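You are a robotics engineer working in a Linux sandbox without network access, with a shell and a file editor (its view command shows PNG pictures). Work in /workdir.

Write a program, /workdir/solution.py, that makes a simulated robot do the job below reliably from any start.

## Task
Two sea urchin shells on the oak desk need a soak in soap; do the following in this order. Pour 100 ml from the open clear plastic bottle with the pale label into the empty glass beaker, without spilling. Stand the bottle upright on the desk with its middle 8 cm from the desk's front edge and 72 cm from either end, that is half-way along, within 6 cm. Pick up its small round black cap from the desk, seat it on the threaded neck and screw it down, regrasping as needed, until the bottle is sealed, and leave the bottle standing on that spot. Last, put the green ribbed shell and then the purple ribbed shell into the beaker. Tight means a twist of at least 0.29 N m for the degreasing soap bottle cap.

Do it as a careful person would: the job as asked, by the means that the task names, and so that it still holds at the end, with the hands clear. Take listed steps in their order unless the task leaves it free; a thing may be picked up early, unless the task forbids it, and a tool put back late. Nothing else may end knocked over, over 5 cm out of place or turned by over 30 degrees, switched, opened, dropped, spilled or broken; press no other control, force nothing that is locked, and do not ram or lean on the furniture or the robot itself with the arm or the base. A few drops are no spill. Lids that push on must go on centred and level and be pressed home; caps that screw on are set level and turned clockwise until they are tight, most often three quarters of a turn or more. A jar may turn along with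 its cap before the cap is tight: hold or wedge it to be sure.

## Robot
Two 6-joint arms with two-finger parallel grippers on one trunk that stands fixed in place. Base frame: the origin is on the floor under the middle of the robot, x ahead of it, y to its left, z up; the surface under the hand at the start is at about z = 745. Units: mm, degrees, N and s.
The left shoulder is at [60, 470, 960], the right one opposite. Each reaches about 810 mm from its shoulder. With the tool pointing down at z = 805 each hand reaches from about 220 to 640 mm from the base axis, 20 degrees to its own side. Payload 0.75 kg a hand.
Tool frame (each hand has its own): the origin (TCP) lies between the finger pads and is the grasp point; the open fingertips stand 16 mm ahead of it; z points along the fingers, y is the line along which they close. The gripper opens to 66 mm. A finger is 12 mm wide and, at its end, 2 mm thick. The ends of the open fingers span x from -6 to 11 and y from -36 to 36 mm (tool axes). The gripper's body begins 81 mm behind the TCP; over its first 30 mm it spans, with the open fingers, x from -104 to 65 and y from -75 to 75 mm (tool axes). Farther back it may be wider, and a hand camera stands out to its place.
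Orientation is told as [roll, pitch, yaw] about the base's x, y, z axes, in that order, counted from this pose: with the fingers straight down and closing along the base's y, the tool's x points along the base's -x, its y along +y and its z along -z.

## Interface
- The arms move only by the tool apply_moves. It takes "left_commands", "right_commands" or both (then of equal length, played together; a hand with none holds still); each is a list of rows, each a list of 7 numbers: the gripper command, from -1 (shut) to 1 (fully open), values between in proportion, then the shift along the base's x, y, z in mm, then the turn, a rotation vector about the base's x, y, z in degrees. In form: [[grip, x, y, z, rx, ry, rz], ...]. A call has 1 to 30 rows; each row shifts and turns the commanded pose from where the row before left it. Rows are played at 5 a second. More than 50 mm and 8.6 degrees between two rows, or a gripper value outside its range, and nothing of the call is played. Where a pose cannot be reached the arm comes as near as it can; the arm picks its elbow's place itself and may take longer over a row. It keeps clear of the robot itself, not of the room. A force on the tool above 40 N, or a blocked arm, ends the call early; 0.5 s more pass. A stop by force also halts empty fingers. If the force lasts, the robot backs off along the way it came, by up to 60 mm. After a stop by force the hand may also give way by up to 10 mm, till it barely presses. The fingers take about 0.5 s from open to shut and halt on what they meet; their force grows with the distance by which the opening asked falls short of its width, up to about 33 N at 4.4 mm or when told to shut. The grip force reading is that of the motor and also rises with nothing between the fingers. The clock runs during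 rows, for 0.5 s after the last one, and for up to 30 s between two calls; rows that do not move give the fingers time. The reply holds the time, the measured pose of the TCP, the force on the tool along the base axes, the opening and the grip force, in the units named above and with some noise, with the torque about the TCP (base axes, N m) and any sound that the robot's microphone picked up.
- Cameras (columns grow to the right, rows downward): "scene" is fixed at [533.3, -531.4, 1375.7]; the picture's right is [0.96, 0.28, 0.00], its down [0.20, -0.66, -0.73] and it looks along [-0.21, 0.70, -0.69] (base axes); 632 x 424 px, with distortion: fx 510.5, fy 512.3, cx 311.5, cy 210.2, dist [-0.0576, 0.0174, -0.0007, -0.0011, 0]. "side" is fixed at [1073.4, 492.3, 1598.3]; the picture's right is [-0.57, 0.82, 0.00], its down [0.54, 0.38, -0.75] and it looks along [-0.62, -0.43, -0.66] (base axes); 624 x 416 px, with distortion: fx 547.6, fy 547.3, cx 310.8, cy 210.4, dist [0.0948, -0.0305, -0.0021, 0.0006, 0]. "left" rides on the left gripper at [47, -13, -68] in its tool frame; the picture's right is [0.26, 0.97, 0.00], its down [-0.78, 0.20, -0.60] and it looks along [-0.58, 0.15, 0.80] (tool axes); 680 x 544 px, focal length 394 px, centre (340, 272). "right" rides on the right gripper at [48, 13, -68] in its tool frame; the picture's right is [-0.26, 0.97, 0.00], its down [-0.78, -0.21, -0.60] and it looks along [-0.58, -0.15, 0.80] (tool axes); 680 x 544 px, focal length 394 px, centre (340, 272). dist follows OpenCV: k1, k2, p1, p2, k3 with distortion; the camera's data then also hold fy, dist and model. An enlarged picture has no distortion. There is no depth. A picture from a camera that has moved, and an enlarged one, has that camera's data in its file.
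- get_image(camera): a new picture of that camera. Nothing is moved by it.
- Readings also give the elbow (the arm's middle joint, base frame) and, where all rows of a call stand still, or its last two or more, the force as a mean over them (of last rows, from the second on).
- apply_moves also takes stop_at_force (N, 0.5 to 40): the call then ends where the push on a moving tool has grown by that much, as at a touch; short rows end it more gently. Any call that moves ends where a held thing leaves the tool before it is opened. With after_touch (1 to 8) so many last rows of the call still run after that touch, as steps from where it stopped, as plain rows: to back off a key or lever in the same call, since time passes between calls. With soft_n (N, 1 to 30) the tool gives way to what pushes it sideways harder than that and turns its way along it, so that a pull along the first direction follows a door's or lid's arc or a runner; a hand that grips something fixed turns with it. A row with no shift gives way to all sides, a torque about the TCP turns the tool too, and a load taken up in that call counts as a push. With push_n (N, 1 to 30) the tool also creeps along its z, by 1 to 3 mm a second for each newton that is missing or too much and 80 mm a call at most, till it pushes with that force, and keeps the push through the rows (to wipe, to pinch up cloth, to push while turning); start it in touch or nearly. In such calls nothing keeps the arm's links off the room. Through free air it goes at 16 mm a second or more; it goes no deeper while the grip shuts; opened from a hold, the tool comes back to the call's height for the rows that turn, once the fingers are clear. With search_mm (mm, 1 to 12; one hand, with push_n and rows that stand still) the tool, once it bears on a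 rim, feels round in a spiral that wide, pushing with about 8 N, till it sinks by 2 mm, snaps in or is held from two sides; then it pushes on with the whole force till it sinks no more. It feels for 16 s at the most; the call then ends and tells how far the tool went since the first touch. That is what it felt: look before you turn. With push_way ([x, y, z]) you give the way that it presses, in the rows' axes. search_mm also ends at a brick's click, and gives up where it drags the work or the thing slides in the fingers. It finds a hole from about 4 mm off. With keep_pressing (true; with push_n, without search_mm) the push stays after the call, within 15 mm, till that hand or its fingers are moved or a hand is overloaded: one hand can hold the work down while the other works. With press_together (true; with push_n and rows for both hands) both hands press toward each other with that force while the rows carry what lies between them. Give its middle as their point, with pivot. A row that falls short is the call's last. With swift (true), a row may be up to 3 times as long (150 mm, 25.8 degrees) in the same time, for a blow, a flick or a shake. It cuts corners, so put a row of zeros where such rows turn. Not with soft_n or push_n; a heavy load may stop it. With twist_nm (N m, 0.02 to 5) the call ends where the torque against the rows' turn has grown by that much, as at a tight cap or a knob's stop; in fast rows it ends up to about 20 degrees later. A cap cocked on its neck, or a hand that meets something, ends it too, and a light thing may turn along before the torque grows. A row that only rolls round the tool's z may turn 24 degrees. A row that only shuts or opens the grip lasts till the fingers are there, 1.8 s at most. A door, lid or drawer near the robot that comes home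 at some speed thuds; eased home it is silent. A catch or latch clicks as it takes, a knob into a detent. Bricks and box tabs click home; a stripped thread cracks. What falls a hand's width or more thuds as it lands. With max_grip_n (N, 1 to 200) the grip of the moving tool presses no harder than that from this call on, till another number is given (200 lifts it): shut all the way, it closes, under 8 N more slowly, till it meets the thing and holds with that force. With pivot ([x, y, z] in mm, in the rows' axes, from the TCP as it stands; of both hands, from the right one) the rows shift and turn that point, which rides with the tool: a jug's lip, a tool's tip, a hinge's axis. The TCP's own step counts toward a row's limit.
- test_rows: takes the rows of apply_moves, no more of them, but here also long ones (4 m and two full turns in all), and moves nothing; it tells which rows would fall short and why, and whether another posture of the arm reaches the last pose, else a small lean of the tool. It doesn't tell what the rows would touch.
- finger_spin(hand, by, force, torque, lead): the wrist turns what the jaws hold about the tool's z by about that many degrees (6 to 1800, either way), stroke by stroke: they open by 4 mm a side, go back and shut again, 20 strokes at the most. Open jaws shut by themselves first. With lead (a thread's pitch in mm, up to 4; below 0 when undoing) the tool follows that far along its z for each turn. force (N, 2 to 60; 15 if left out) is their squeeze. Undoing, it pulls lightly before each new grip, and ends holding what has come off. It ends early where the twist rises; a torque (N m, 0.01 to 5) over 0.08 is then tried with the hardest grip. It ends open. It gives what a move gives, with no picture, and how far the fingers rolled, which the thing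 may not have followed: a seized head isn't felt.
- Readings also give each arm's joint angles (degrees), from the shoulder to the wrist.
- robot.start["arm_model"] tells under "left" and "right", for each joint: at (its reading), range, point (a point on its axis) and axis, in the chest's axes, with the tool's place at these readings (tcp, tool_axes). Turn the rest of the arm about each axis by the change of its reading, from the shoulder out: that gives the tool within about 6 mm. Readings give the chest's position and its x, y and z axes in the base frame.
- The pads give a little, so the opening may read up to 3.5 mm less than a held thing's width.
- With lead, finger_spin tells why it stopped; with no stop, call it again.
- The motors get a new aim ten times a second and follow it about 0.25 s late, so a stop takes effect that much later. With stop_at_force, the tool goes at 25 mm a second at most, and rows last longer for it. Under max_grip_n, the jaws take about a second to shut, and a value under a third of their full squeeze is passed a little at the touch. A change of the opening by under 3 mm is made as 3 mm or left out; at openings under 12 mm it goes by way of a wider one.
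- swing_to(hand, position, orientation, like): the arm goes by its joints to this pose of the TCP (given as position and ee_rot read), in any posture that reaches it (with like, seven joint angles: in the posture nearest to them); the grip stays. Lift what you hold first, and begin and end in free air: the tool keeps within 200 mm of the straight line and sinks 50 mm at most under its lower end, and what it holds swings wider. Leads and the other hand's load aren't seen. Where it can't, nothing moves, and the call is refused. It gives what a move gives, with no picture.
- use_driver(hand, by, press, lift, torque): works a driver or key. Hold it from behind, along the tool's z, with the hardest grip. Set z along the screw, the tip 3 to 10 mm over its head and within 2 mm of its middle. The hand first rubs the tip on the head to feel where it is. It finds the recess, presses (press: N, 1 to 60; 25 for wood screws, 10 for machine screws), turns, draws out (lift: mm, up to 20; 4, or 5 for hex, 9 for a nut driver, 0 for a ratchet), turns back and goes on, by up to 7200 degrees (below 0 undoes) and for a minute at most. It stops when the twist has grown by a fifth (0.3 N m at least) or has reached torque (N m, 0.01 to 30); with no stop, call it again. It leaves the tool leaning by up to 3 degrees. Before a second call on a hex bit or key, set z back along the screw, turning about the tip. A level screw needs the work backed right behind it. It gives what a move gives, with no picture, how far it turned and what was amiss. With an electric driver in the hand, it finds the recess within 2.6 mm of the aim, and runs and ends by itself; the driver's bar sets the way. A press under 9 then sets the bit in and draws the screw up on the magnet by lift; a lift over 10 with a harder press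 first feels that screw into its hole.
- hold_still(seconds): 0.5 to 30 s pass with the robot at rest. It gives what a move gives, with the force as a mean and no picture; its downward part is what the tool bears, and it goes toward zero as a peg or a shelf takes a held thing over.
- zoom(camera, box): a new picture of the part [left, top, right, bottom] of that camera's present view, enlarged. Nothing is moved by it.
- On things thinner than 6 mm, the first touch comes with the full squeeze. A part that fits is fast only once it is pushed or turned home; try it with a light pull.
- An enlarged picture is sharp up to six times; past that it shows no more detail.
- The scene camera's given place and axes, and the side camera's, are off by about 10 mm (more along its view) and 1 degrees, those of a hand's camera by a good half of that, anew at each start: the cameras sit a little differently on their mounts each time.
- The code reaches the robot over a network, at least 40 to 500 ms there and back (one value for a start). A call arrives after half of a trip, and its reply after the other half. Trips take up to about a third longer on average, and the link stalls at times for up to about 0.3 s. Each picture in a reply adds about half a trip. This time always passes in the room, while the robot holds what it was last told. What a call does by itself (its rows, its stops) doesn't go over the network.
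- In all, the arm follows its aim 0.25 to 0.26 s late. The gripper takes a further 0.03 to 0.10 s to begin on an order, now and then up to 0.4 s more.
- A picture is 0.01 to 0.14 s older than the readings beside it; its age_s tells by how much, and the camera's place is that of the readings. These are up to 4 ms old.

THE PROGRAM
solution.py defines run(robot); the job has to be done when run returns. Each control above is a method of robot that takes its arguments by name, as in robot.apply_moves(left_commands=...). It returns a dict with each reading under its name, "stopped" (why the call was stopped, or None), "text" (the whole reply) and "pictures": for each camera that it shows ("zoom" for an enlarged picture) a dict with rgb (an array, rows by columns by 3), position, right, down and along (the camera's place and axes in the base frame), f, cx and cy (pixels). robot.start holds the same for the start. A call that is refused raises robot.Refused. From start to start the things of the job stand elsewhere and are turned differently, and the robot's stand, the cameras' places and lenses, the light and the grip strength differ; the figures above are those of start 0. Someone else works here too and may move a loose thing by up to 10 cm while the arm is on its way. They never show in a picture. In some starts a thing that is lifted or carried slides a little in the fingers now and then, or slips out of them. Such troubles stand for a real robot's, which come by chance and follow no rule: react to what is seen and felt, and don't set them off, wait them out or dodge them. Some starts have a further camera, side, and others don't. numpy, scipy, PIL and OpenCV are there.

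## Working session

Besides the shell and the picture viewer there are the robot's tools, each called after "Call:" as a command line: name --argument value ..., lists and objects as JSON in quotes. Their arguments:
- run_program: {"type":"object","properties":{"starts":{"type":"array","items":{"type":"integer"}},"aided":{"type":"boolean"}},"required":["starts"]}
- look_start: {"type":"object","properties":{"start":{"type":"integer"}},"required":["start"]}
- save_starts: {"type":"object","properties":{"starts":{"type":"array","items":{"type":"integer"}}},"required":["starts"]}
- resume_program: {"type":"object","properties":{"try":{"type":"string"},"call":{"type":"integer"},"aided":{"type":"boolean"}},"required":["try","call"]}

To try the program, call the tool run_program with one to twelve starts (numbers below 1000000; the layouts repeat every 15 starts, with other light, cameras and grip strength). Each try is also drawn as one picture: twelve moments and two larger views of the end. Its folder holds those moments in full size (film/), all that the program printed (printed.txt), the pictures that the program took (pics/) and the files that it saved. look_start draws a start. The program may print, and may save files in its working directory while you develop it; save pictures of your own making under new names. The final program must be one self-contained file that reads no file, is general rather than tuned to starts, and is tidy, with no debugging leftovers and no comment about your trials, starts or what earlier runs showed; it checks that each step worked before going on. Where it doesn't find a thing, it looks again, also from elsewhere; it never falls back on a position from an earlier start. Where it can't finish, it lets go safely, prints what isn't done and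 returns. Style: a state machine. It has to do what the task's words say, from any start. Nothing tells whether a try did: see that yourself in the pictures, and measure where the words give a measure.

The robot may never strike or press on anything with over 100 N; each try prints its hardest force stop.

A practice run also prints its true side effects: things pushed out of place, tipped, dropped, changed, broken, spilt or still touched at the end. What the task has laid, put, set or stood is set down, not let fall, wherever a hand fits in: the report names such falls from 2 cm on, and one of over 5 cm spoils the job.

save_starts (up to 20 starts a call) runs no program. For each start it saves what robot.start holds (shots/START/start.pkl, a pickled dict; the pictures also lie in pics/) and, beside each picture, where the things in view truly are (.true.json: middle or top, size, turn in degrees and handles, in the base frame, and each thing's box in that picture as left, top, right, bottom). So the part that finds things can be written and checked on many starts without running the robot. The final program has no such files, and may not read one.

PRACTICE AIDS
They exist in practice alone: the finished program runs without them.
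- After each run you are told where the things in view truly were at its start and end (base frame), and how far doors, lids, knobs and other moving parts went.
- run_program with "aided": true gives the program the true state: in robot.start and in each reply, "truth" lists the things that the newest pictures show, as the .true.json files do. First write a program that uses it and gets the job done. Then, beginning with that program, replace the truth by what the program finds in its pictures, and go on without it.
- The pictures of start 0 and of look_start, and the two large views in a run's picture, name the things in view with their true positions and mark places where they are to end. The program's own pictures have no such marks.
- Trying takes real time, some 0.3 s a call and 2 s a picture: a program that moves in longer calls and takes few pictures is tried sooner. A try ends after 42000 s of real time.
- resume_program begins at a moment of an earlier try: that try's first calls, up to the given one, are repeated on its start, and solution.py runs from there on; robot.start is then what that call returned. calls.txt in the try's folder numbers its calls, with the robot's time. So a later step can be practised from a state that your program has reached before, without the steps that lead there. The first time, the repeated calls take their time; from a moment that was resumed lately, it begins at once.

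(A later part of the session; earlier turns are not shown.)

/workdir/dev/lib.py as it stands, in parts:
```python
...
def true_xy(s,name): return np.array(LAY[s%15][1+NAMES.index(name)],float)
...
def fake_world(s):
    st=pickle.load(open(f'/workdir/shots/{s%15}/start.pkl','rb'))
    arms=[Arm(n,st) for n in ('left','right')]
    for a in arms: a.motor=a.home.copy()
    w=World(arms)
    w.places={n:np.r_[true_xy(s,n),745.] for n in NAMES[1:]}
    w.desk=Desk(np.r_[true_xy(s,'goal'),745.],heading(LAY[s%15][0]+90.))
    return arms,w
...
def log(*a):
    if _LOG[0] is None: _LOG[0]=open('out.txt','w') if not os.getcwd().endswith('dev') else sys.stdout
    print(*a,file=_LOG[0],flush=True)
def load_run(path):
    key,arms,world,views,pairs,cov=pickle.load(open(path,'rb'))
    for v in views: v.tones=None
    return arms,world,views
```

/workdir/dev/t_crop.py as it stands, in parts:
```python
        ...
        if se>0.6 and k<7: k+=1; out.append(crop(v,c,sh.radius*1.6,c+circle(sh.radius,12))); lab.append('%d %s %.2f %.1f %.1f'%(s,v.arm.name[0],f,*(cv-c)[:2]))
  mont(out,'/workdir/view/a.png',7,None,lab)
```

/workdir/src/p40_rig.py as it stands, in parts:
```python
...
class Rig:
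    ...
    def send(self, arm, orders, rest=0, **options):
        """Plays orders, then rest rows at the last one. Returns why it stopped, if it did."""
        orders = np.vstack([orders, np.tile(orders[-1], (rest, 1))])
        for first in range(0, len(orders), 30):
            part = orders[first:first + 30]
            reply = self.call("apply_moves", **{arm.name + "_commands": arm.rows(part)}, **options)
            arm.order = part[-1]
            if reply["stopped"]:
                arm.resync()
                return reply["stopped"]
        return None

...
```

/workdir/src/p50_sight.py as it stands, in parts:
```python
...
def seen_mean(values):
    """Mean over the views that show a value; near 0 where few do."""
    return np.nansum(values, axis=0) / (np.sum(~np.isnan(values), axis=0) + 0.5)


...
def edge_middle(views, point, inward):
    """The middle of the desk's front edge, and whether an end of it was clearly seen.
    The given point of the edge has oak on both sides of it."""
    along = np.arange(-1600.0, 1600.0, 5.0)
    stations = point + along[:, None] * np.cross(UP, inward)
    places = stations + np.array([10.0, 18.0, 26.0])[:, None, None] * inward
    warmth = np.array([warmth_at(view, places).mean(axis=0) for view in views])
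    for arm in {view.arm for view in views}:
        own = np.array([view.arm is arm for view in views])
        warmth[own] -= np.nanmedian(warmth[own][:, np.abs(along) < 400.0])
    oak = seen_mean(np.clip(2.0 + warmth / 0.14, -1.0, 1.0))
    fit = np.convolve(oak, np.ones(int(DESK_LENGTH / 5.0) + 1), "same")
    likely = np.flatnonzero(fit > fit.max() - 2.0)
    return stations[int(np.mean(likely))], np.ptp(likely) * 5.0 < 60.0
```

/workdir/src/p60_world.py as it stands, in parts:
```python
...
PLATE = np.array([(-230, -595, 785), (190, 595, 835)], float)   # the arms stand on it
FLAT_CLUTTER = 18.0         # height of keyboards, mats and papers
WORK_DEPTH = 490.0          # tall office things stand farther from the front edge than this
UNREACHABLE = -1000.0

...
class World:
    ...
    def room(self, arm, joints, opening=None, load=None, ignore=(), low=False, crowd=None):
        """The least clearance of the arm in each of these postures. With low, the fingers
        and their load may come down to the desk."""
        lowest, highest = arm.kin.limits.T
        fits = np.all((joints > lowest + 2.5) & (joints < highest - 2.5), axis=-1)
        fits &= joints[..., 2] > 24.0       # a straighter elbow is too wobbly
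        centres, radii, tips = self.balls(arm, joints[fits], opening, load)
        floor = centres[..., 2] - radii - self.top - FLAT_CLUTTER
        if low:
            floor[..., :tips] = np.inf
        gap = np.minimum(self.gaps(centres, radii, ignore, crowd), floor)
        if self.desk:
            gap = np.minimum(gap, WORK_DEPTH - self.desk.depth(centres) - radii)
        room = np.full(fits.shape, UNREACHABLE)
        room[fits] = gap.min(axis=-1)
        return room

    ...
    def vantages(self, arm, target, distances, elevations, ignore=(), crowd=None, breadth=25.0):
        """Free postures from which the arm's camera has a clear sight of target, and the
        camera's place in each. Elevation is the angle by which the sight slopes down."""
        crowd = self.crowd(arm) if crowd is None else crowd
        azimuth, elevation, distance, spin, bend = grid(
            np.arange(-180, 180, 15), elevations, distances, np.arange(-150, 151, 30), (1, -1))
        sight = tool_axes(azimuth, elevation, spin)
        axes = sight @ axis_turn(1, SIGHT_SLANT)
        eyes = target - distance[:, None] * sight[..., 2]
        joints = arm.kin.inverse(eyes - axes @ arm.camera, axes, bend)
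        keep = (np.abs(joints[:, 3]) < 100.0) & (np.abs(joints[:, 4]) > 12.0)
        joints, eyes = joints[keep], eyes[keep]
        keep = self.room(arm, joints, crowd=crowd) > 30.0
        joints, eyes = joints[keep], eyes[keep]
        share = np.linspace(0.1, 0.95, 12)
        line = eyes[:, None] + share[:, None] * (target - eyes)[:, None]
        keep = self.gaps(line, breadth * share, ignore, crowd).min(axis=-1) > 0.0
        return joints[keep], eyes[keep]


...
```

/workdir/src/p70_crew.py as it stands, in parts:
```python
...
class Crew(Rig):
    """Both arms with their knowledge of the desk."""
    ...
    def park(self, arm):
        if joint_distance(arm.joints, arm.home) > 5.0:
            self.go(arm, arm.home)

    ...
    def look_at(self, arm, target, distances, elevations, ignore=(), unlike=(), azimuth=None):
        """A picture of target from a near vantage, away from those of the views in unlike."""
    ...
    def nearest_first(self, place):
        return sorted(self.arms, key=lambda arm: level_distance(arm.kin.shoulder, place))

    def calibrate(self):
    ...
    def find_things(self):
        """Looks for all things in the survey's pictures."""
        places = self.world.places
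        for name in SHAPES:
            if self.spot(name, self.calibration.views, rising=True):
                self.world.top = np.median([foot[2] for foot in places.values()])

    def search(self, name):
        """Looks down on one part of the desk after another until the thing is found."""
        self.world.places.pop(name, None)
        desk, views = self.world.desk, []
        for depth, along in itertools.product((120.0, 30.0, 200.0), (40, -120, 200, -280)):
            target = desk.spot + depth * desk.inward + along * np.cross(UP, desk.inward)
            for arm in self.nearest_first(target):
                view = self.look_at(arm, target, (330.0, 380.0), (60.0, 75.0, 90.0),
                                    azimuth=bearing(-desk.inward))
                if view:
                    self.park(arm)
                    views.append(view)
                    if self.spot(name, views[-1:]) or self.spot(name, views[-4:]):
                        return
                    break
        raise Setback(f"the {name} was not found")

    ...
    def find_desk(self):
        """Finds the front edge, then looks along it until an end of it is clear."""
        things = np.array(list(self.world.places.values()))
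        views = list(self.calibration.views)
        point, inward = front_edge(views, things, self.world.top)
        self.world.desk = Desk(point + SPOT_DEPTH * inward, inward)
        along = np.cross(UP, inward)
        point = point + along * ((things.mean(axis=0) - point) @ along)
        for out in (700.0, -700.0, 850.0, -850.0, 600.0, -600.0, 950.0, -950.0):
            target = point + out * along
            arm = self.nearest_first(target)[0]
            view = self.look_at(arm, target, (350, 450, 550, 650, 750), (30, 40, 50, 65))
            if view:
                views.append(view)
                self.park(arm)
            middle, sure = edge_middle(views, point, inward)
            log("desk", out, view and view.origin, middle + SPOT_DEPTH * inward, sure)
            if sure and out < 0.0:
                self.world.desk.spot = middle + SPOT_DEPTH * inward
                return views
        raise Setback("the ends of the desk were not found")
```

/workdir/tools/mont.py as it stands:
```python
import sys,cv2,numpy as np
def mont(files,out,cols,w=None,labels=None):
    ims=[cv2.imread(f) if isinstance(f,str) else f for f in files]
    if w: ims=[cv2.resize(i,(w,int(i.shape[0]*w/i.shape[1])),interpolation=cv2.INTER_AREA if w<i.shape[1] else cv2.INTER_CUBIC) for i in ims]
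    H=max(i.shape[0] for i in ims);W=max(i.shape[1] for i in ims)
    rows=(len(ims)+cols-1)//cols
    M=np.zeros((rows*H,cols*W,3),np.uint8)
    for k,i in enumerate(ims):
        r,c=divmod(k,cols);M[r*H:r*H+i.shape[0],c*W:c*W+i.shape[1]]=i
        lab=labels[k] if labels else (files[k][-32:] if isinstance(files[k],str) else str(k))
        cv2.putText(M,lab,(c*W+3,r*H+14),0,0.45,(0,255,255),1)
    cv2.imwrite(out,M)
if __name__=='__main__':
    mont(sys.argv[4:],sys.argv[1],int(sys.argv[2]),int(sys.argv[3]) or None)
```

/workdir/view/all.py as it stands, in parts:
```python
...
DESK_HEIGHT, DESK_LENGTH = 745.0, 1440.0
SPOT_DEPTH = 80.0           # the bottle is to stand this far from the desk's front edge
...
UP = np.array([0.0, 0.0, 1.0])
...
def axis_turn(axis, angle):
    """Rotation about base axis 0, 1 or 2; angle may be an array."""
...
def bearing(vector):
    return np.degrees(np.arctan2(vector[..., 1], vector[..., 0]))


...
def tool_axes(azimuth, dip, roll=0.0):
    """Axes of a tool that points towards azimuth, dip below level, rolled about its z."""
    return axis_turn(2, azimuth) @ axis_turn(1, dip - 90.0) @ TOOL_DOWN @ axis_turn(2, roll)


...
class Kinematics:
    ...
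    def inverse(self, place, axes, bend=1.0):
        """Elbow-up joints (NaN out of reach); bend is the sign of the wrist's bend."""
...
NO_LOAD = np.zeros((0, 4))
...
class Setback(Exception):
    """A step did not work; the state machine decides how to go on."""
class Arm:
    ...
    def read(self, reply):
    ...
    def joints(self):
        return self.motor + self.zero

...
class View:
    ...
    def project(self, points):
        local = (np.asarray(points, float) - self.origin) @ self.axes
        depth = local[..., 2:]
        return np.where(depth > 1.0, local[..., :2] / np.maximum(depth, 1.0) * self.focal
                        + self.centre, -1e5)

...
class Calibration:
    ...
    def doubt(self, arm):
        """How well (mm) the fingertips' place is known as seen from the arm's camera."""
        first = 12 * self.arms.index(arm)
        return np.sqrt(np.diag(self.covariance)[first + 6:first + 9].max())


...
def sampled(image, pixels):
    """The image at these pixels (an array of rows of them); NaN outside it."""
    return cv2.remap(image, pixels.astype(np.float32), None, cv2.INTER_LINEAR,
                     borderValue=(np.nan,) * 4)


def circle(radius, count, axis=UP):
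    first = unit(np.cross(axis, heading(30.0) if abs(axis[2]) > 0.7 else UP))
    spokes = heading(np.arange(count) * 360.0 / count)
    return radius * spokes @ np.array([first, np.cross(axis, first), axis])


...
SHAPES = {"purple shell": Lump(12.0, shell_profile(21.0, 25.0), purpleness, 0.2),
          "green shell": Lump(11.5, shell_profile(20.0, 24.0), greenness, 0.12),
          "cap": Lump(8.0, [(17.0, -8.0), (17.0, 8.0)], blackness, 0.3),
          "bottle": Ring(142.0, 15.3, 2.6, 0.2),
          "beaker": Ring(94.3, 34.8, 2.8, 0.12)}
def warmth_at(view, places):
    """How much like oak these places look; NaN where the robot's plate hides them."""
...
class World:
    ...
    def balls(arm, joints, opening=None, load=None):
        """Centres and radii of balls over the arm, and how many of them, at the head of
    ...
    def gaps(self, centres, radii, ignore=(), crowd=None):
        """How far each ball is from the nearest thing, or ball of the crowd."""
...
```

```bash
cd /workdir/dev; python - <<'E'
p='/workdir/src/p60_world.py'; s=open(p).read()
s=s.replace('''        fits &= joints[..., 2] > 24.0       # a straighter elbow is too wobbly
''','''        fits &= (joints[..., 2] > LEAST_ELBOW) & (np.abs(joints[..., 0]) < 110.0)
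''')
s=s.replace('''UNREACHABLE =''','''LEAST_ELBOW = 37.0          # with a straighter arm, friction reads as a large force
UNREACHABLE =''')
s=s.replace('''        keep = (np.abs(joints[:, 3]) < 100.0) & (np.abs(joints[:, 4]) > 12.0)
''','''        keep = ((joints[:, 2] > LEAST_ELBOW + 8.0) & (np.abs(joints[:, 3]) < 100.0)
                & (np.abs(joints[:, 4]) > 12.0) & (eyes[:, 0] > PLATE[1, 0]))
''')
open(p,'w').write(s)
p='/workdir/src/p40_rig.py'; s=open(p).read()
s=s.replace('''        orders = np.vstack([orders, np.tile(orders[-1], (rest, 1))])
''','''        run_up = np.linspace(arm.order, orders[0], int(np.abs(orders[0] - arm.order).max() / 9) + 2)
        orders = np.vstack([run_up[1:-1], orders, np.tile(orders[-1], (rest, 1))])
''')
open(p,'w').write(s)
p='/workdir/src/p70_crew.py'; s=open(p).read()
s=s.replace('(350, 450, 550, 650, 750), (30, 40, 50, 65))','(430, 520, 610, 700), (42, 50, 60, 75))')
s=s.replace('''            if view:
                views.append(view)
                self.park(arm)
            middle''','''            if view:
                views.append(view); self.keep=views
                self.park(arm)
            middle''')
s=s.replace('if sure and out < 0.0:','if out == -600.0:').replace('600.0, -600.0, 950.0, -950.0','600.0, -600.0')
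open(p,'w').write(s)
E
cat > ../solution.py <<'E'
import sys; sys.path.insert(0,'/workdir/dev')
from lib import *
def run(robot):
    c=Crew(robot)
    c.calibrate(); log('doubt',[c.calibration.doubt(a) for a in c.arms],c.calibration.agreement)
    c.find_things()
    c.keep=c.calibration.views
    try:
        c.find_desk()
        for n in SHAPES:
            if n not in c.world.places: c.search(n)
    except Setback as e: log(e)
    for v in c.keep: v.tones=None
    key=np.r_[robot.start['left_position'],robot.start['right_position']]
    pickle.dump((key,c.arms,c.world,c.keep,c.calibration.pairs,c.calibration.covariance),open('log.pkl','wb'))
E
```

```text
(no output)
```

Call:
run_program --starts '[0,2,6,11,12,10]'

```text
start 0: the program ran to its end; ended at 133 s after 53 calls; force stops 0; side effects: none; picture: runs/008_start0/film.png
truly, at the start (base frame, mm): degreasing soap bottle middle [459.0, -39.0, 824.0], turned 43.0 degrees; lab beaker middle [625.0, 99.0, 792.0], turned -152.0 degrees; desk top top [672.0, -92.0, 745.0], turned -135.0 degrees; sea urchin shell middle [450.0, -164.0, 757.0], turned 66.0 degrees; sea urchin shell middle [523.0, -81.0, 757.0], turned 39.0 degrees; degreasing soap bottle cap middle [566.0, 170.0, 753.0], turned -135.0 degrees; mouse mat middle [339.0, -410.0, 746.0], turned -139.0 degrees; computer mouse middle [389.0, -431.0, 767.0], turned -65.0 degrees; keyboard middle [658.0, -156.0, 753.0], turned -134.0 degrees
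truly, at the end (base frame, mm): degreasing soap bottle middle [459.0, -39.0, 824.0], turned 43.0 degrees; lab beaker middle [625.0, 99.0, 792.0], turned -152.0 degrees; desk top top [672.0, -92.0, 745.0], turned -135.0 degrees; sea urchin shell middle [450.0, -164.0, 757.0], turned 66.0 degrees; sea urchin shell middle [523.0, -81.0, 757.0], turned 39.0 degrees; desk lamp shade middle [439.0, -678.0, 1059.0], turned to -0.0 degrees (shut -10.0, open 45.0); wide monitor power button middle [508.0, -579.0, 861.0], slid to -0.0 (shut 0.0, open 3.0); desk lamp lower arm middle [385.0, -760.0, 930.0], turned to -0.0 degrees (shut -30.0, open 20.0); computer mouse middle [389.0, -431.0, 767.0], turned -65.0 degrees; mouse mat middle [339.0, -410.0, 746.0], turned -139.0 degrees; desk lamp switch middle [367.0, -699.0, 783.0], turned to -0.0 degrees (shut 0.0, open 50.0); desk lamp middle [407.0, -739.0, 770.0], turned -135.0 degrees
truly, parts that move: desk lamp shade turns from -10 (shut) to 45 (open) degrees: -0 at the start, -0 to -0 on the way, -0 at the end; desk lamp lower arm turns from -30 (shut) to 20 (open) degrees: -0 at the start, -0 to -0 on the way, -0 at the end; desk lamp switch turns from 0 (shut) to 50 (open) degrees: -0 at the start, -0 to -0 on the way, -0 at the end; desk lamp upper arm turns from -30 (shut) to 40 (open) degrees: -0 at the start, -0 to -0 on the way, -0 at the end; wide monitor power button slides from 0 (shut) to 3 (open) mm: -0 at the start, -0 to -0 on the way, -0 at the end; earbud case lid turns from 0 (shut) to 110 (open) degrees: -0 at the start, -0 to -0 on the way, -0 at the end

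start 2: the program ran to its end; ended at 137 s after 53 calls; force stops 0; side effects: none; picture: runs/008_start2/film.png
truly, at the start (base frame, mm): degreasing soap bottle middle [430.0, -4.0, 824.0], turned -11.0 degrees; lab beaker middle [547.0, 20.0, 792.0], turned 39.0 degrees; desk top top [672.0, -92.0, 745.0], turned -135.0 degrees; sea urchin shell middle [349.0, -168.0, 757.0], turned -42.0 degrees; sea urchin shell middle [503.0, -81.0, 757.0], turned 104.0 degrees; mouse mat middle [339.0, -410.0, 746.0], turned -139.0 degrees; computer mouse middle [389.0, -431.0, 767.0], turned -65.0 degrees; keyboard middle [658.0, -156.0, 753.0], turned -134.0 degrees; degreasing soap bottle cap middle [566.0, 170.0, 753.0], turned -135.0 degrees
truly, at the end (base frame, mm): degreasing soap bottle middle [430.0, -4.0, 824.0], turned -11.0 degrees; lab beaker middle [547.0, 20.0, 792.0], turned 39.0 degrees; desk top top [672.0, -92.0, 745.0], turned -135.0 degrees; sea urchin shell middle [349.0, -168.0, 757.0], turned -42.0 degrees; sea urchin shell middle [503.0, -81.0, 757.0], turned 104.0 degrees; desk lamp shade middle [439.0, -678.0, 1059.0], turned to -0.0 degrees (shut -10.0, open 45.0); wide monitor power button middle [508.0, -579.0, 861.0], slid to -0.0 (shut 0.0, open 3.0); desk lamp lower arm middle [385.0, -760.0, 930.0], turned to -0.0 degrees (shut -30.0, open 20.0); computer mouse middle [389.0, -431.0, 767.0], turned -65.0 degrees; mouse mat middle [339.0, -410.0, 746.0], turned -139.0 degrees; desk lamp switch middle [367.0, -699.0, 783.0], turned to -0.0 degrees (shut 0.0, open 50.0); desk lamp middle [407.0, -739.0, 770.0], turned -135.0 degrees
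truly, parts that move: desk lamp lower arm turns from -30 (shut) to 20 (open) degrees: -0 at the start, -0 to -0 on the way, -0 at the end; desk lamp switch turns from 0 (shut) to 50 (open) degrees: -0 at the start, -0 to -0 on the way, -0 at the end; desk lamp shade turns from -10 (shut) to 45 (open) degrees: -0 at the start, -0 to -0 on the way, -0 at the end; desk lamp upper arm turns from -30 (shut) to 40 (open) degrees: -0 at the start, -0 to -0 on the way, -0 at the end; wide monitor power button slides from 0 (shut) to 3 (open) mm: -0 at the start, -0 to -0 on the way, -0 at the end; earbud case lid turns from 0 (shut) to 110 (open) degrees: -0 at the start, -0 to -0 on the way, -0 at the end

start 6: the program ran to its end; ended at 148 s after 53 calls; force stops 0; side effects: none; picture: runs/008_start6/film.png
truly, at the start (base frame, mm): degreasing soap bottle middle [439.0, -120.0, 824.0], turned 2.0 degrees; lab beaker middle [601.0, -107.0, 792.0], turned 41.0 degrees; desk top top [672.0, -163.0, 745.0], turned -135.0 degrees; sea urchin shell middle [438.0, -282.0, 757.0], turned 111.0 degrees; sea urchin shell middle [522.0, -185.0, 757.0], turned -111.0 degrees; degreasing soap bottle cap middle [566.0, 99.0, 753.0], turned -135.0 degrees
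truly, at the end (base frame, mm): degreasing soap bottle middle [439.0, -120.0, 824.0], turned 2.0 degrees; lab beaker middle [601.0, -107.0, 792.0], turned 41.0 degrees; desk top top [672.0, -163.0, 745.0], turned -135.0 degrees; sea urchin shell middle [438.0, -282.0, 757.0], turned 111.0 degrees; sea urchin shell middle [522.0, -185.0, 757.0], turned -111.0 degrees; desk lamp shade middle [439.0, -749.0, 1059.0], turned to -0.0 degrees (shut -10.0, open 45.0); computer mouse middle [389.0, -502.0, 767.0], turned -65.0 degrees; mouse mat middle [339.0, -481.0, 746.0], turned -139.0 degrees; wide monitor power button middle [508.0, -650.0, 861.0], slid to -0.0 (shut 0.0, open 3.0); desk lamp lower arm middle [385.0, -831.0, 930.0], turned to -0.0 degrees (shut -30.0, open 20.0); desk lamp switch middle [367.0, -770.0, 783.0], turned to -0.0 degrees (shut 0.0, open 50.0)
truly, parts that move: desk lamp shade turns from -10 (shut) to 45 (open) degrees: -0 at the start, -0 to -0 on the way, -0 at the end; desk lamp lower arm turns from -30 (shut) to 20 (open) degrees: -0 at the start, -0 to -0 on the way, -0 at the end; desk lamp switch turns from 0 (shut) to 50 (open) degrees: -0 at the start, -0 to -0 on the way, -0 at the end; desk lamp upper arm turns from -30 (shut) to 40 (open) degrees: -0 at the start, -0 to -0 on the way, -0 at the end; wide monitor power button slides from 0 (shut) to 3 (open) mm: -0 at the start, -0 to -0 on the way, -0 at the end; earbud case lid turns from 0 (shut) to 110 (open) degrees: -0 at the start, -0 to -0 on the way, -0 at the end

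start 11: the program ran to its end; ended at 149 s after 56 calls; force stops 0; side effects: none; picture: runs/008_start11/film.png
truly, at the start (base frame, mm): degreasing soap bottle middle [427.0, -188.0, 824.0], turned -167.0 degrees; lab beaker middle [521.0, -63.0, 792.0], turned 96.0 degrees; desk top top [566.0, -269.0, 745.0], turned -135.0 degrees; sea urchin shell middle [337.0, -248.0, 757.0], turned -32.0 degrees; sea urchin shell middle [418.0, -291.0, 757.0], turned -135.0 degrees; degreasing soap bottle cap middle [460.0, -7.0, 753.0], turned -135.0 degrees; wide monitor middle [678.0, -508.0, 981.0], turned -135.0 degrees; keyboard middle [552.0, -332.0, 753.0], turned -134.0 degrees; china chick middle [654.0, -449.0, 766.0], turned -135.0 degrees
truly, at the end (base frame, mm): degreasing soap bottle middle [427.0, -188.0, 824.0], turned -167.0 degrees; lab beaker middle [521.0, -63.0, 792.0], turned 96.0 degrees; desk top top [566.0, -269.0, 745.0], turned -135.0 degrees; sea urchin shell middle [337.0, -248.0, 757.0], turned -32.0 degrees; sea urchin shell middle [418.0, -291.0, 757.0], turned -135.0 degrees; computer mouse middle [283.0, -608.0, 767.0], turned -65.0 degrees; mouse mat middle [233.0, -587.0, 746.0], turned -139.0 degrees; wide monitor middle [678.0, -508.0, 981.0], turned -135.0 degrees
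truly, parts that move: earbud case lid turns from 0 (shut) to 110 (open) degrees: -0 at the start, -0 to -0 on the way, -0 at the end; desk lamp shade turns from -10 (shut) to 45 (open) degrees: -0 at the start, -0 to -0 on the way, -0 at the end; wide monitor power button slides from 0 (shut) to 3 (open) mm: -0 at the start, -0 to -0 on the way, -0 at the end

start 12: the program ran to its end; ended at 134 s after 53 calls; force stops 0; side effects: none; picture: runs/008_start12/film.png
truly, at the start (base frame, mm): degreasing soap bottle middle [392.0, -66.0, 824.0], turned -62.0 degrees; lab beaker middle [606.0, -68.0, 792.0], turned 69.0 degrees; desk top top [672.0, -163.0, 745.0], turned -135.0 degrees; sea urchin shell middle [405.0, -285.0, 757.0], turned -108.0 degrees; sea urchin shell middle [535.0, -176.0, 757.0], turned 130.0 degrees; degreasing soap bottle cap middle [566.0, 99.0, 753.0], turned -135.0 degrees; mouse mat middle [340.0, -481.0, 746.0], turned -139.0 degrees; computer mouse middle [389.0, -502.0, 767.0], turned -65.0 degrees; keyboard middle [658.0, -226.0, 753.0], turned -134.0 degrees
truly, at the end (base frame, mm): degreasing soap bottle middle [392.0, -66.0, 824.0], turned -62.0 degrees; lab beaker middle [606.0, -68.0, 792.0], turned 69.0 degrees; desk top top [672.0, -163.0, 745.0], turned -135.0 degrees; sea urchin shell middle [405.0, -285.0, 757.0], turned -108.0 degrees; sea urchin shell middle [535.0, -176.0, 757.0], turned 130.0 degrees; desk lamp shade middle [439.0, -749.0, 1059.0], turned to -0.0 degrees (shut -10.0, open 45.0); computer mouse middle [389.0, -502.0, 767.0], turned -65.0 degrees; mouse mat middle [340.0, -481.0, 746.0], turned -139.0 degrees; wide monitor power button middle [509.0, -650.0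, 861.0], slid to -0.0 (shut 0.0, open 3.0); desk lamp lower arm middle [386.0, -831.0, 930.0], turned to -0.0 degrees (shut -30.0, open 20.0); desk lamp switch middle [367.0, -770.0, 783.0], turned to -0.0 degrees (shut 0.0, open 50.0)
truly, parts that move: desk lamp shade turns from -10 (shut) to 45 (open) degrees: -0 at the start, -0 to -0 on the way, -0 at the end; desk lamp lower arm turns from -30 (shut) to 20 (open) degrees: -0 at the start, -0 to -0 on the way, -0 at the end; desk lamp switch turns from 0 (shut) to 50 (open) degrees: -0 at the start, -0 to -0 on the way, -0 at the end; desk lamp upper arm turns from -30 (shut) to 40 (open) degrees: -0 at the start, -0 to -0 on the way, -0 at the end; wide monitor power button slides from 0 (shut) to 3 (open) mm: -0 at the start, -0 to -0 on the way, -0 at the end; earbud case lid turns from 0 (shut) to 110 (open) degrees: -0 at the start, -0 to -0 on the way, -0 at the end

start 10: the program ran to its end; ended at 157 s after 62 calls; force stops 0; side effects: none; picture: runs/008_start10/film.png
truly, at the start (base frame, mm): degreasing soap bottle middle [390.0, 48.0, 824.0], turned 37.0 degrees; lab beaker middle [433.0, 253.0, 792.0], turned -115.0 degrees; desk top top [590.0, 210.0, 745.0], turned -90.0 degrees; sea urchin shell middle [487.0, 0.0, 757.0], turned -124.0 degrees; sea urchin shell middle [428.0, 143.0, 757.0], turned 105.0 degrees; degreasing soap bottle cap middle [330.0, 320.0, 753.0], turned -90.0 degrees
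truly, at the end (base frame, mm): degreasing soap bottle middle [390.0, 48.0, 824.0], turned 37.0 degrees; lab beaker middle [433.0, 253.0, 792.0], turned -115.0 degrees; desk top top [590.0, 210.0, 745.0], turned -90.0 degrees; sea urchin shell middle [487.0, 0.0, 757.0], turned -124.0 degrees; sea urchin shell middle [428.0, 143.0, 757.0], turned 105.0 degrees; folded invoice middle [385.0, 505.0, 745.0], its own corners [[271.0, 534.0, 745.0], [441.0, 401.0, 745.0], [499.0, 476.0, 745.0], [330.0, 609.0, 745.0]], 100% lying open; degreasing soap bottle cap middle [330.0, 320.0, 753.0], turned -90.0 degrees; earbud case lid middle [339.0, 700.0, 765.0], turned to -0.0 degrees (shut 0.0, open 110.0); earbud case middle [340.0, 700.0, 753.0], turned -78.0 degrees
truly, parts that move: earbud case lid turns from 0 (shut) to 110 (open) degrees: -0 at the start, -0 to -0 on the way, -0 at the end; desk lamp shade turns from -10 (shut) to 45 (open) degrees: -0 at the start, -0 to -0 on the way, -0 at the end; laptop lid turns from 0 (shut) to 125 (open) degrees: 97 at the start, 97 to 97 on the way, 97 at the end
```

```bash
cd /workdir/dev; cat > t_edge.py <<'E'
from lib import *
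rows=[];lab=[]
for run,s in [(8,0),(8,2),(8,6),(8,11),(8,12),(8,10),(7,4),(7,9)]:
    arms,w,V=load_run(f'/workdir/runs/00{run}_start{s}/log.pkl')
    inward=w.desk.inward; point=w.desk.spot-80*inward
    al=np.cross(UP,inward); point=point+al*((np.r_[true_xy(s,'goal'),745]-point)@al)
    stations = point + np.arange(500.0, 950.0, 1.5)[:, None] * al
    P=stations+np.arange(90,-60,-1.5)[:,None,None]*inward
    k=0
    for v in V[::-1]:
        W=warmth_at(v,P)
        if np.isnan(W[50,120:170]).mean()<0.5 and k<6:
            im=np.nan_to_num(np.where(np.isnan(W)[...,None],np.nan,sampled(v.rgb.astype(np.float32),v.project(P))))[...,::-1].astype(np.uint8).copy()
            im[60,::6]=(0,255,0); im[::6,147]=(0,255,0)
            rows.append(im); lab.append('%d v%d'%(s,V.index(v))); k+=1
    while k<6: rows.append(np.zeros((100,300,3),np.uint8)); lab.append(''); k+=1
mont(rows,'/workdir/view/a.png',6,None,lab)
E
python t_edge.py
```

```text
(no output)
```

View /workdir/view/a.png

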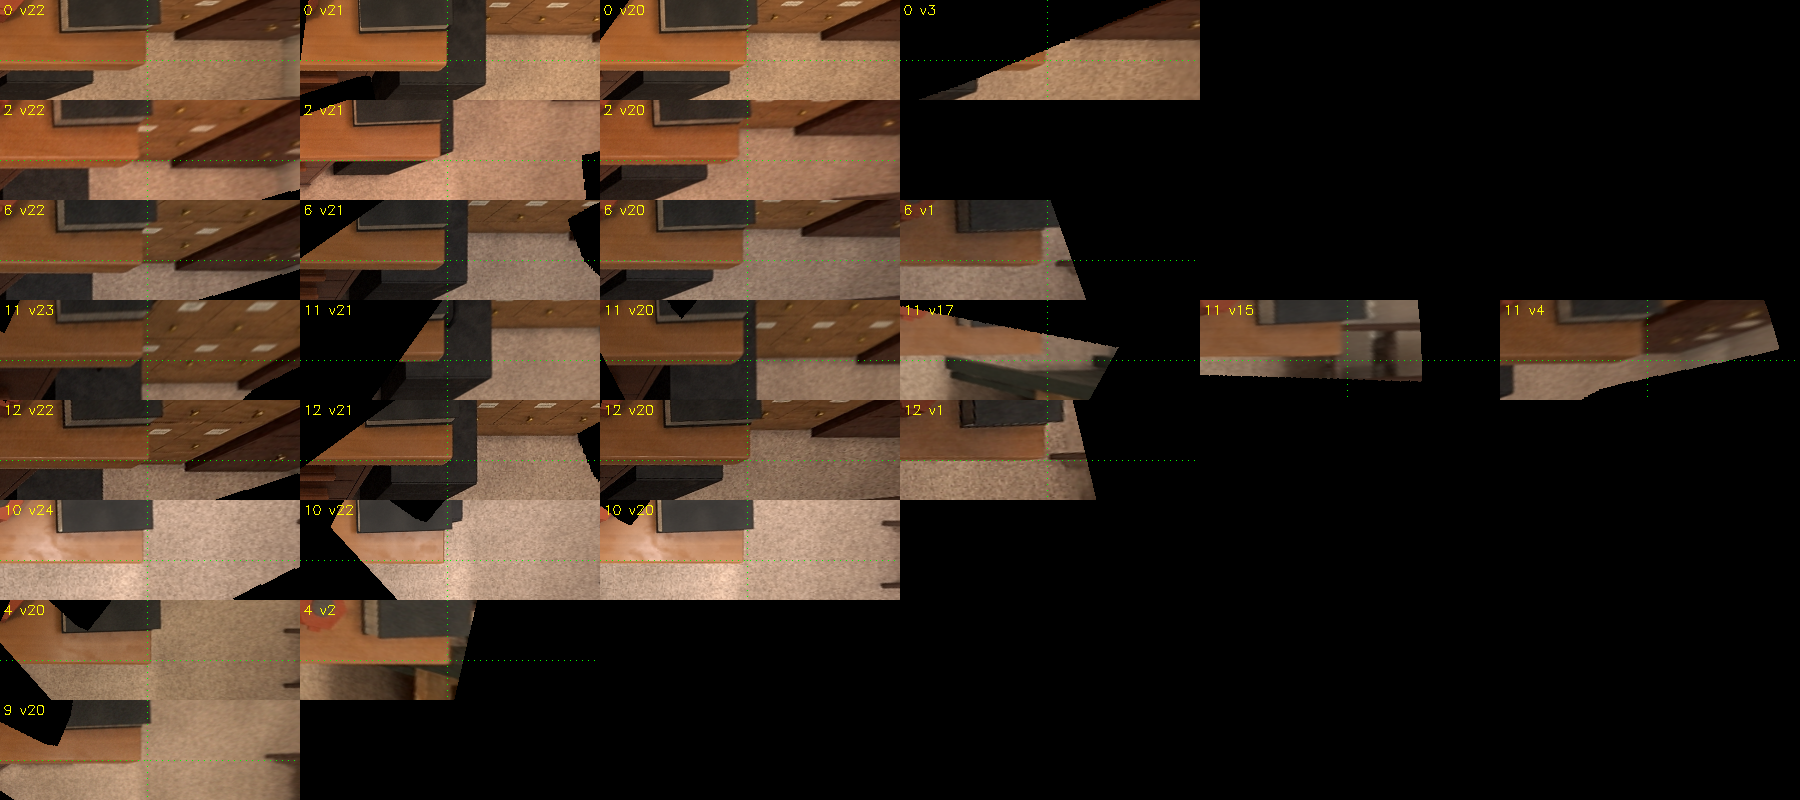

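```bash
cd /workdir/dev; python - <<'E'
p='/workdir/src/p50_sight.py'; s=open(p).read()
i=s.index('    oak = seen_mean(')
s=s[:i]+'''    oak = seen_mean(np.clip(2.0 + warmth / 0.14, -1.0, 1.0))
    rise = np.tanh((np.roll(warmth, -2, axis=1) - np.roll(warmth, 2, axis=1)) / 0.25)
    half = int(DESK_LENGTH / 10.0)
    ends = np.array([np.roll(seen_mean(rise), half), -np.roll(seen_mean(rise), -half)])
    fit = np.convolve(oak, np.ones(2 * half + 1), "same") + 30.0 * ends.sum(axis=0)
    best = fit.argmax()
    rival = fit[np.abs(along - along[best]) > 30.0].max()
    log("edge", ends[:, best], fit[best] - rival)
    return stations[best], ends[:, best].max() > 0.55 and fit[best] > rival + 10.0
'''
open(p,'w').write(s)
p='/workdir/src/p70_crew.py'; s=open(p).read()
i=s.index('        for out in (700.0');j=s.index('        raise Setback("the ends')
s=s[:i]+'''        for out in (750.0, -750.0, 880.0, -880.0, 620.0, -620.0):
            target = point + out * along
            arm = self.nearest_first(target)[0]
            view = self.look_at(arm, target, (430, 520, 610, 700), (42, 50, 60, 75))
            if view:
                views.append(view)
                self.park(arm)
                middle, sure = edge_middle(views, point, inward)
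                log("desk", out, middle + SPOT_DEPTH * inward, sure)
                if sure:
                    self.world.desk.spot = middle + SPOT_DEPTH * inward
                    return
'''+s[j:]
open(p,'w').write(s)
E
cat > t_edge.py <<'E'
from lib import *
for run,s in [(8,0),(8,2),(8,6),(8,11),(8,12),(8,10),(7,4),(7,9),(7,1),(7,14)]:
    arms,w,V=load_run(f'/workdir/runs/00{run}_start{s}/log.pkl')
    inward=w.desk.inward; point=w.desk.spot-80*inward
    al=np.cross(UP,inward); point=point+al*((np.mean(list(w.places.values()),axis=0)-point)@al)
    for n in (20,21,22):
        m,sure=edge_middle(V[:n],point,inward); print('    ',s,n,(m+80*inward)[:2]-true_xy(s,'goal'),sure)
E
python t_edge.py | paste - - 
```

```text
edge [ 0. -0.] 0.0	     0 20 [-35.13 -36.27] False
edge [0.   0.65] 25.327226806680386	     0 21 [ 0.22 -0.91] True
edge [0.   0.79] 30.118308113302504	     0 22 [ 0.22 -0.91] True
edge [ 0.3 -0. ] 7.1748537063598405	     2 20 [282.81 293.07] False
edge [0.   0.65] 24.493611509601266	     2 21 [-14.18  -3.92] True
edge [0.   0.78] 30.35131897926331	     2 22 [-14.18  -3.92] True
edge [0.   0.62] 21.1179230588167	     6 20 [-10.8   -4.69] True
edge [0.   0.76] 28.203077981248526	     6 21 [-10.8   -4.69] True
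edge [0.   0.83] 33.14723670056887	     6 22 [-10.8   -4.69] True
edge [0.   0.69] 24.174650313362235	     11 20 [-9.67 -4.36] True
edge [0.   0.75] 4.1892455597804314	     11 21 [-9.67 -4.36] False
edge [0.   0.79] 29.17933536034363	     11 22 [-9.67 -4.36] True
edge [0.   0.61] 23.65881267686686	     12 20 [-10.23   2.51] True
edge [0.   0.75] 28.042825590074074	     12 21 [-6.76  6.11] True
edge [0.   0.81] 33.771334926571114	     12 22 [-6.76  6.11] True
edge [ 0.73 -0.  ] 23.569566058734097	     10 20 [2.12 1.  ] True
edge [0.74 0.56] 44.90920652023385	     10 21 [ 2.07 -4.  ] True
edge [0.76 0.56] 45.43199277511147	     10 22 [ 2.07 -4.  ] True
edge [0.83 0.6 ] 47.43066406250003	     4 20 [-11.2    3.73] True
edge [0.83 0.69] 53.16852690974872	     4 21 [-11.2    3.73] True
edge [0.84 0.69] 53.68853487408521	     4 22 [-11.2    3.73] True
edge [ 0.84 -0.  ] 26.078628301620512	     9 20 [ 1.74 -1.16] True
edge [0.82 0.6 ] 48.04804890851179	     9 21 [ 1.7  -6.16] True
edge [0.82 0.6 ] 49.351465045051185	     9 22 [ 1.7  -6.16] True
edge [ 0.83 -0.  ] 25.551441994580358	     1 20 [-8.39  9.64] True
edge [0.81 0.53] 45.069381206174086	     1 21 [-8.35  4.64] True
edge [0.81 0.53] 44.70287152426647	     1 22 [-8.35  4.64] True
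edge [ 0.83 -0.  ] 26.78338714079422	     14 20 [-9.69  0.92] True
edge [0.83 0.56] 47.010042375273486	     14 21 [-9.73 -4.08] True
edge [0.82 0.56] 48.38424133479003	     14 22 [-9.73 -4.08] True
```

```bash
cd /workdir/dev; cat > ../src/p75_hold.py <<'E'


# ---------------------------------------------------------------------------
# Holding things
# ---------------------------------------------------------------------------

# Balls (height, radius) along the axis of each thing that is carried.
CARRIED = {"bottle": [(20, 32), (50, 32), (80, 32), (104, 30), (128, 21), (148, 18)],
           "cap": [(8, 18)], "green shell": [(12, 20)], "purple shell": [(12, 21)]}


@dataclass
class Hold:
    """How a thing sits in the fingers."""
    name: str
    upright: np.ndarray     # the tool's axes when it stands upright, at azimuth 0
    foot: np.ndarray        # the middle of its foot, tool axes
    bend: float             # the posture of the wrist

    @classmethod
    def planned(cls, name, dip, height, gripped_at, bend):
        """The thing's axis, at this height, passes through gripped_at (tool axes)."""
        upright = tool_axes(0.0, dip)
        return cls(name, upright, np.array(gripped_at) - height * (UP @ upright), bend)

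    @property
    def axis(self):
        return UP @ self.upright

    @property
    def load(self):
        return np.array([np.r_[self.foot + z * self.axis, r] for z, r in CARRIED[self.name]])

    def pose(self, foot, azimuth):
        """The tool's pose that stands the thing's foot there."""
        axes = axis_turn(2, azimuth) @ self.upright
        return foot - axes @ self.foot, axes

    def azimuth(self, axes):
        return bearing((axes @ self.upright.T)[..., 0])


def azimuths_for(arm, place, spread=60.0):
    """Directions in which the hand may point at this place, and how awkward each is."""
    offsets = np.arange(-spread, spread + 1.0, 5.0)
    return bearing(place - arm.kin.shoulder) + offsets, (offsets / 20.0) ** 2


def way_cost(world, arm, joints, least, **options):
    """How poor each way (a row of postures) is; infinite if it is blocked or jerky."""
    room = world.room(arm, joints, low=True, **options).min(axis=-1)
    smooth = np.abs(np.diff(joints, axis=-2)).max(axis=(-1, -2)) < 40.0
    stretch = (60.0 - joints[..., 2].min(axis=-1)).clip(0.0) / 4.0
    limp = (15.0 - np.abs(joints[..., 4]).min(axis=-1)).clip(0.0) / 2.0
    cost = ((35.0 - room).clip(0.0) / 6.0) ** 2 + stretch + limp
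    return np.where(smooth & (room > least), cost, np.inf)


def approaches(world, arm, hold, foot, back, opening=66.0, spread=60.0, **options):
    """Azimuths from which the open hand can reach the thing along its z, and their costs."""
    azimuths, cost = azimuths_for(arm, foot, spread)
    place, axes = hold.pose(foot, azimuths[:, None])
    joints = arm.kin.inverse(place - np.linspace(0.0, back, 4)[:, None] * axes[..., 2], axes,
                             hold.bend)
    options.setdefault("least", 6.0)
    return azimuths, cost + way_cost(world, arm, joints, opening=opening, load=NO_LOAD,
                                     ignore=(hold.name,), **options)
E
cat > ../src/p80_pour.py <<'E'


# ---------------------------------------------------------------------------
# Pouring
# ---------------------------------------------------------------------------

BOTTLE_HEIGHT, NECK_RADIUS = 158.0, 13.0
# For each tilt, where the lip goes: how far short of the beaker's axis, how far over its rim.
TILTS = (0.0, 20.0, 40.0, 55.0, 65.0, 75.0, 85.0, 100.0)
LIP_SHORT = (78.0, 50.0, 26.0, 13.0, 11.0, 11.0, 10.0, 8.0)
LIP_OVER = (105.0, 88.0, 66.0, 47.0, 35.0, 27.0, 21.0, 17.0)


def pour_pose(hold, beaker, azimuth, side, tilt):
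    """The tool's pose for the bottle tilted to the hand's left (side 1) or right (-1)."""
    tilt = np.asarray(tilt, float)
    frame = axis_turn(2, azimuth)
    axes = frame @ axis_turn(0, -side * tilt) @ hold.upright
    lip = hold.foot + np.array([0.0, side * NECK_RADIUS, BOTTLE_HEIGHT]) @ hold.upright
    short, over = (np.interp(tilt, TILTS, table)[..., None] for table in (LIP_SHORT, LIP_OVER))
    aim = beaker + (SHAPES["beaker"].height + over) * UP - side * short * frame[..., 1]
    return aim - axes @ lip, axes


def pour_ways(world, arm, hold):
    """Ways (cost, azimuth, side) to tilt the bottle over the beaker, the best first."""
    beaker, ways = world.places["beaker"], []
    azimuths, awkward = azimuths_for(arm, beaker, 50.0)
    for side in (1.0, -1.0):
        pose = pour_pose(hold, beaker, azimuths[:, None], side, np.arange(0.0, 97.0, 8.0))
        joints = arm.kin.inverse(*pose, hold.bend)
        cost = awkward + np.maximum(
            way_cost(world, arm, joints, 10.0, opening=60.0, load=NO_LOAD, ignore=("bottle",)),
            way_cost(world, arm, joints, 8.0, opening=60.0, load=hold.load,
                     ignore=("bottle", "beaker")))
        ways += [way for way in zip(cost, azimuths, [side] * len(cost)) if np.isfinite(way[0])]
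    return sorted(ways)


def bottle_hold(dip):
    return Hold.planned("bottle", dip, 78.0, (0.0, 0.0, -7.0), -1.0)
E
cat > t_plan.py <<'E'
from lib import *
import time
for s in range(15):
    arms,w=fake_world(s); print('layout',s)
    for a in arms:
        for dip in (8,16,24,32):
            h=bottle_hold(dip)
            az,c=approaches(w,a,h,w.places['bottle'],70); az2,c2=approaches(w,a,h,w.desk.spot,70)
            ways=pour_ways(w,a,h)
            if np.isfinite(c.min()) and ways and np.isfinite(c2.min()):
                print('   ',a.name,dip,'grasp %.0f c%.1f n%d'%(az[c.argmin()],c.min(),np.isfinite(c).sum()),'stand %.0f c%.1f'%(az2[c2.argmin()],c2.min()),'pour',len(ways),np.array(ways[0]))
# lip clearance
h=bottle_hold(15)
prof=np.array([(r,z) for z,r in zip(np.linspace(0,158,159),np.interp(np.linspace(0,158,159),[0,100,138,140,141,144,145,158],[30,30,13.7,13.7,17,17,13.7,13.7]))])
S=np.vstack([circle(r,36)+z*UP for r,z in prof]); rim=circle(37,90)+95*UP
for t in range(0,101,10):
    p,ax=pour_pose(h,np.zeros(3),0.,1.,t); W=p+(h.foot+S@h.upright)@ax.T
    print(t,round(cdist(W,rim).min()),round(W[:,2].min()),end=' | ')
E
python t_plan.py
```

```text
layout 0
layout 1
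layout 2
layout 3
layout 4
layout 5
layout 6
layout 7
layout 8
layout 9
layout 10
layout 11
layout 12
layout 13
layout 14
0 24 41 | 10 26 32 | 20 25 28 | 30 22 26 | 40 17 28 | 50 13 33 | 60 11 42 | 70 12 55 | 80 12 74 | 90 14 97 | 100 17 105 | 
```

```bash
cd /workdir/dev; python - <<'E'
from lib import *
arms,w=fake_world(1); a=arms[0]; h=bottle_hold(16)
p,ax=h.pose(w.places['bottle'],-48.); q=a.kin.inverse(p,ax,-1); print(p,q,w.room(a,q[None],low=True,ignore=('bottle',)))
print(approaches(w,a,h,w.places['bottle'],70))
print(pour_ways(w,a,h)[:3])
p,ax=pour_pose(h,w.places['beaker'],-15.,1.,np.arange(0,97,8.)); q=a.kin.inverse(p,ax,-1); print(np.c_[p,q],w.room(a,q,low=True,ignore=('bottle',),opening=60))
E
```

```text
[401.5   84.   821.07] [-48.82  37.61 124.29  -0.95 -55.91   0.31] [11.73]
(array([-108.52, -103.52,  -98.52,  -93.52,  -88.52,  -83.52,  -78.52,  -73.52,  -68.52,  -63.52,  -58.52,  -53.52,  -48.52,  -43.52,  -38.52,  -33.52,  -28.52,  -23.52,  -18.52,  -13.52,   -8.52,
         -3.52,    1.48,    6.48,   11.48]), array([25.74, 22.61, 21.3 , 20.11, 19.05, 18.11, 17.3 , 16.61, 16.05, 15.61, 15.3 , 15.11, 15.05, 15.11, 15.3 , 15.61, 16.39, 21.29, 24.61,   inf,   inf,   inf,   inf,   inf,   inf]))
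[]
[[492.95 259.36 862.37 -33.06  27.44 132.25 -21.38 -54.85   7.56]
 [492.93 259.29 858.18 -31.65  28.25 132.58 -16.8  -55.68  -2.66]
 [493.03 259.67 855.53 -30.16  28.98 132.89 -12.28 -56.86 -12.68]
 [493.1  259.94 853.34 -28.72  29.86 133.1   -8.03 -58.52 -22.43]
 [493.2  260.29 851.51 -27.34  30.92 133.2   -4.13 -60.64 -31.86]
 [493.56 261.66 850.89 -25.85  31.92 133.28  -0.44 -63.01 -41.  ]
 [493.56 261.63 850.01 -24.76  33.2  133.17   2.45 -65.75 -49.71]
 [493.73 262.26 850.06 -23.69  34.44 133.01   4.97 -68.63 -58.13]
 [493.07 259.81 851.27 -23.43  35.61 132.73   6.31 -71.46 -66.16]
 [492.45 257.49 855.75 -23.33  36.17 132.58   7.18 -73.95 -74.06]
 [492.31 257.   861.88 -23.06  36.45 132.53   7.92 -76.34 -81.89]
 [492.71 258.46 869.63 -22.6   36.41 132.6    8.56 -78.58 -89.7 ]
 [493.55 261.62 878.86 -22.    36.06 132.78   9.04 -80.63 -97.51]] [14.83  8.43  6.22  4.13  0.64 -2.43 -0.71  1.21  6.56 11.59 16.06 19.66 19.75]
```

```bash
cd /workdir/dev; python - <<'E'
p='/workdir/src/p60_world.py'; s=open(p).read()
s=s.replace('floor = centres[..., 2] - radii - self.top - FLAT_CLUTTER','floor = 2.0 * (centres[..., 2] - radii - self.top - FLAT_CLUTTER)   # known best')
open(p,'w').write(s)
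p='/workdir/src/p80_pour.py'; s=open(p).read()
s=s.replace('(105.0, 88.0, 66.0, 47.0, 35.0, 27.0, 21.0, 17.0)','(115.0, 110.0, 90.0, 62.0, 42.0, 29.0, 22.0, 17.0)').replace('dip, 78.0,','dip, 84.0,')
open(p,'w').write(s)
E
python t_plan.py
```

```text
layout 0
layout 1
layout 2
layout 3
layout 4
layout 5
layout 6
layout 7
layout 8
layout 9
layout 10
layout 11
layout 12
layout 13
layout 14
0 24 51 | 10 29 48 | 20 33 50 | 30 34 49 | 40 32 52 | 50 25 51 | 60 18 53 | 70 15 60 | 80 14 76 | 90 14 98 | 100 17 105 | 
```

```bash
cd /workdir/dev; python - <<'E'
from lib import *
arms,w=fake_world(1); a=arms[0]; h=bottle_hold(16)
print(approaches(w,a,h,w.desk.spot,70)[1])
print(pour_ways(w,a,h)[:3])
p,ax=pour_pose(h,w.places['beaker'],-15.,1.,np.arange(0,97,8.)); q=a.kin.inverse(p,ax,-1); print(w.room(a,q,low=True,ignore=('bottle',),opening=60),w.room(a,q,low=True,ignore=('bottle','beaker'),opening=60,load=h.load))
c,r,t=w.balls(a,q[0],60.); print(np.c_[c,r,w.gaps(c,r)][:32])
E
```

```text
[27.69 19.05 10.7   7.92  5.34  3.29  2.25  1.56  1.    0.56  1.29  4.13  7.29 11.72 14.6  18.59 22.11 24.5    inf   inf   inf   inf   inf 29.98 29.17]
[]
[29.03 24.51 21.63 18.09 14.37 12.43  6.31 -2.03  1.93  7.3  11.41 14.8  17.46] [79.35 82.82 87.82 91.66 92.34 84.22 70.2  57.22 43.59 35.67 32.71 33.84 37.8 ]
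[[ 511.57  287.5   872.18    5.     34.28]
 [ 501.74  293.24  877.41    9.     32.25]
 [ 485.39  301.76  876.33   10.     29.03]
 [ 489.12  300.76  889.79   10.     41.6 ]
 [ 468.92  310.32  878.41   11.     31.18]
 [ 475.04  308.67  900.51   11.     51.2 ]
 [ 450.99  318.23  879.8    13.     35.41]
 [ 459.24  316.01  909.6    13.     59.85]
 [ 437.73  321.78  889.98   14.     48.92]
 [ 442.25  320.57  906.32   14.     60.74]
 [ 495.01  225.68  872.18    5.     86.1 ]
 [ 483.62  225.62  877.41    9.     85.85]
 [ 465.2   226.42  876.33   10.     88.46]
 [ 468.93  225.42  889.79   10.     93.93]
 [ 446.66  227.25  878.41   11.     94.49]
 [ 452.78  225.6   900.51   11.    103.34]
 [ 427.17  229.36  879.8    13.    100.7 ]
 [ 435.43  227.15  909.6    13.    110.76]
 [ 413.92  232.91  889.98   14.    104.75]
 [ 418.44  231.7   906.32   14.    109.33]
 [ 393.15  230.19  905.93   26.     94.35]
 [ 400.14  256.27  905.93   26.     97.78]
 [ 407.13  282.35  905.93   26.     80.45]
 [ 414.12  308.43  905.93   26.     66.66]
 [ 421.1   334.51  905.93   26.     57.39]
 [ 378.21  290.1   917.63   35.     95.86]
 [ 346.25  298.67  929.2    35.    124.57]
 [ 307.25  309.12  933.5    42.    111.13]
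 [ 410.66  281.41  991.22   31.    140.63]
 [ 394.84  285.65  959.51   20.    131.09]
 [ 403.9   268.94  850.03   18.     76.45]
 [ 208.62  373.42 1209.26   38.    336.72]]
```

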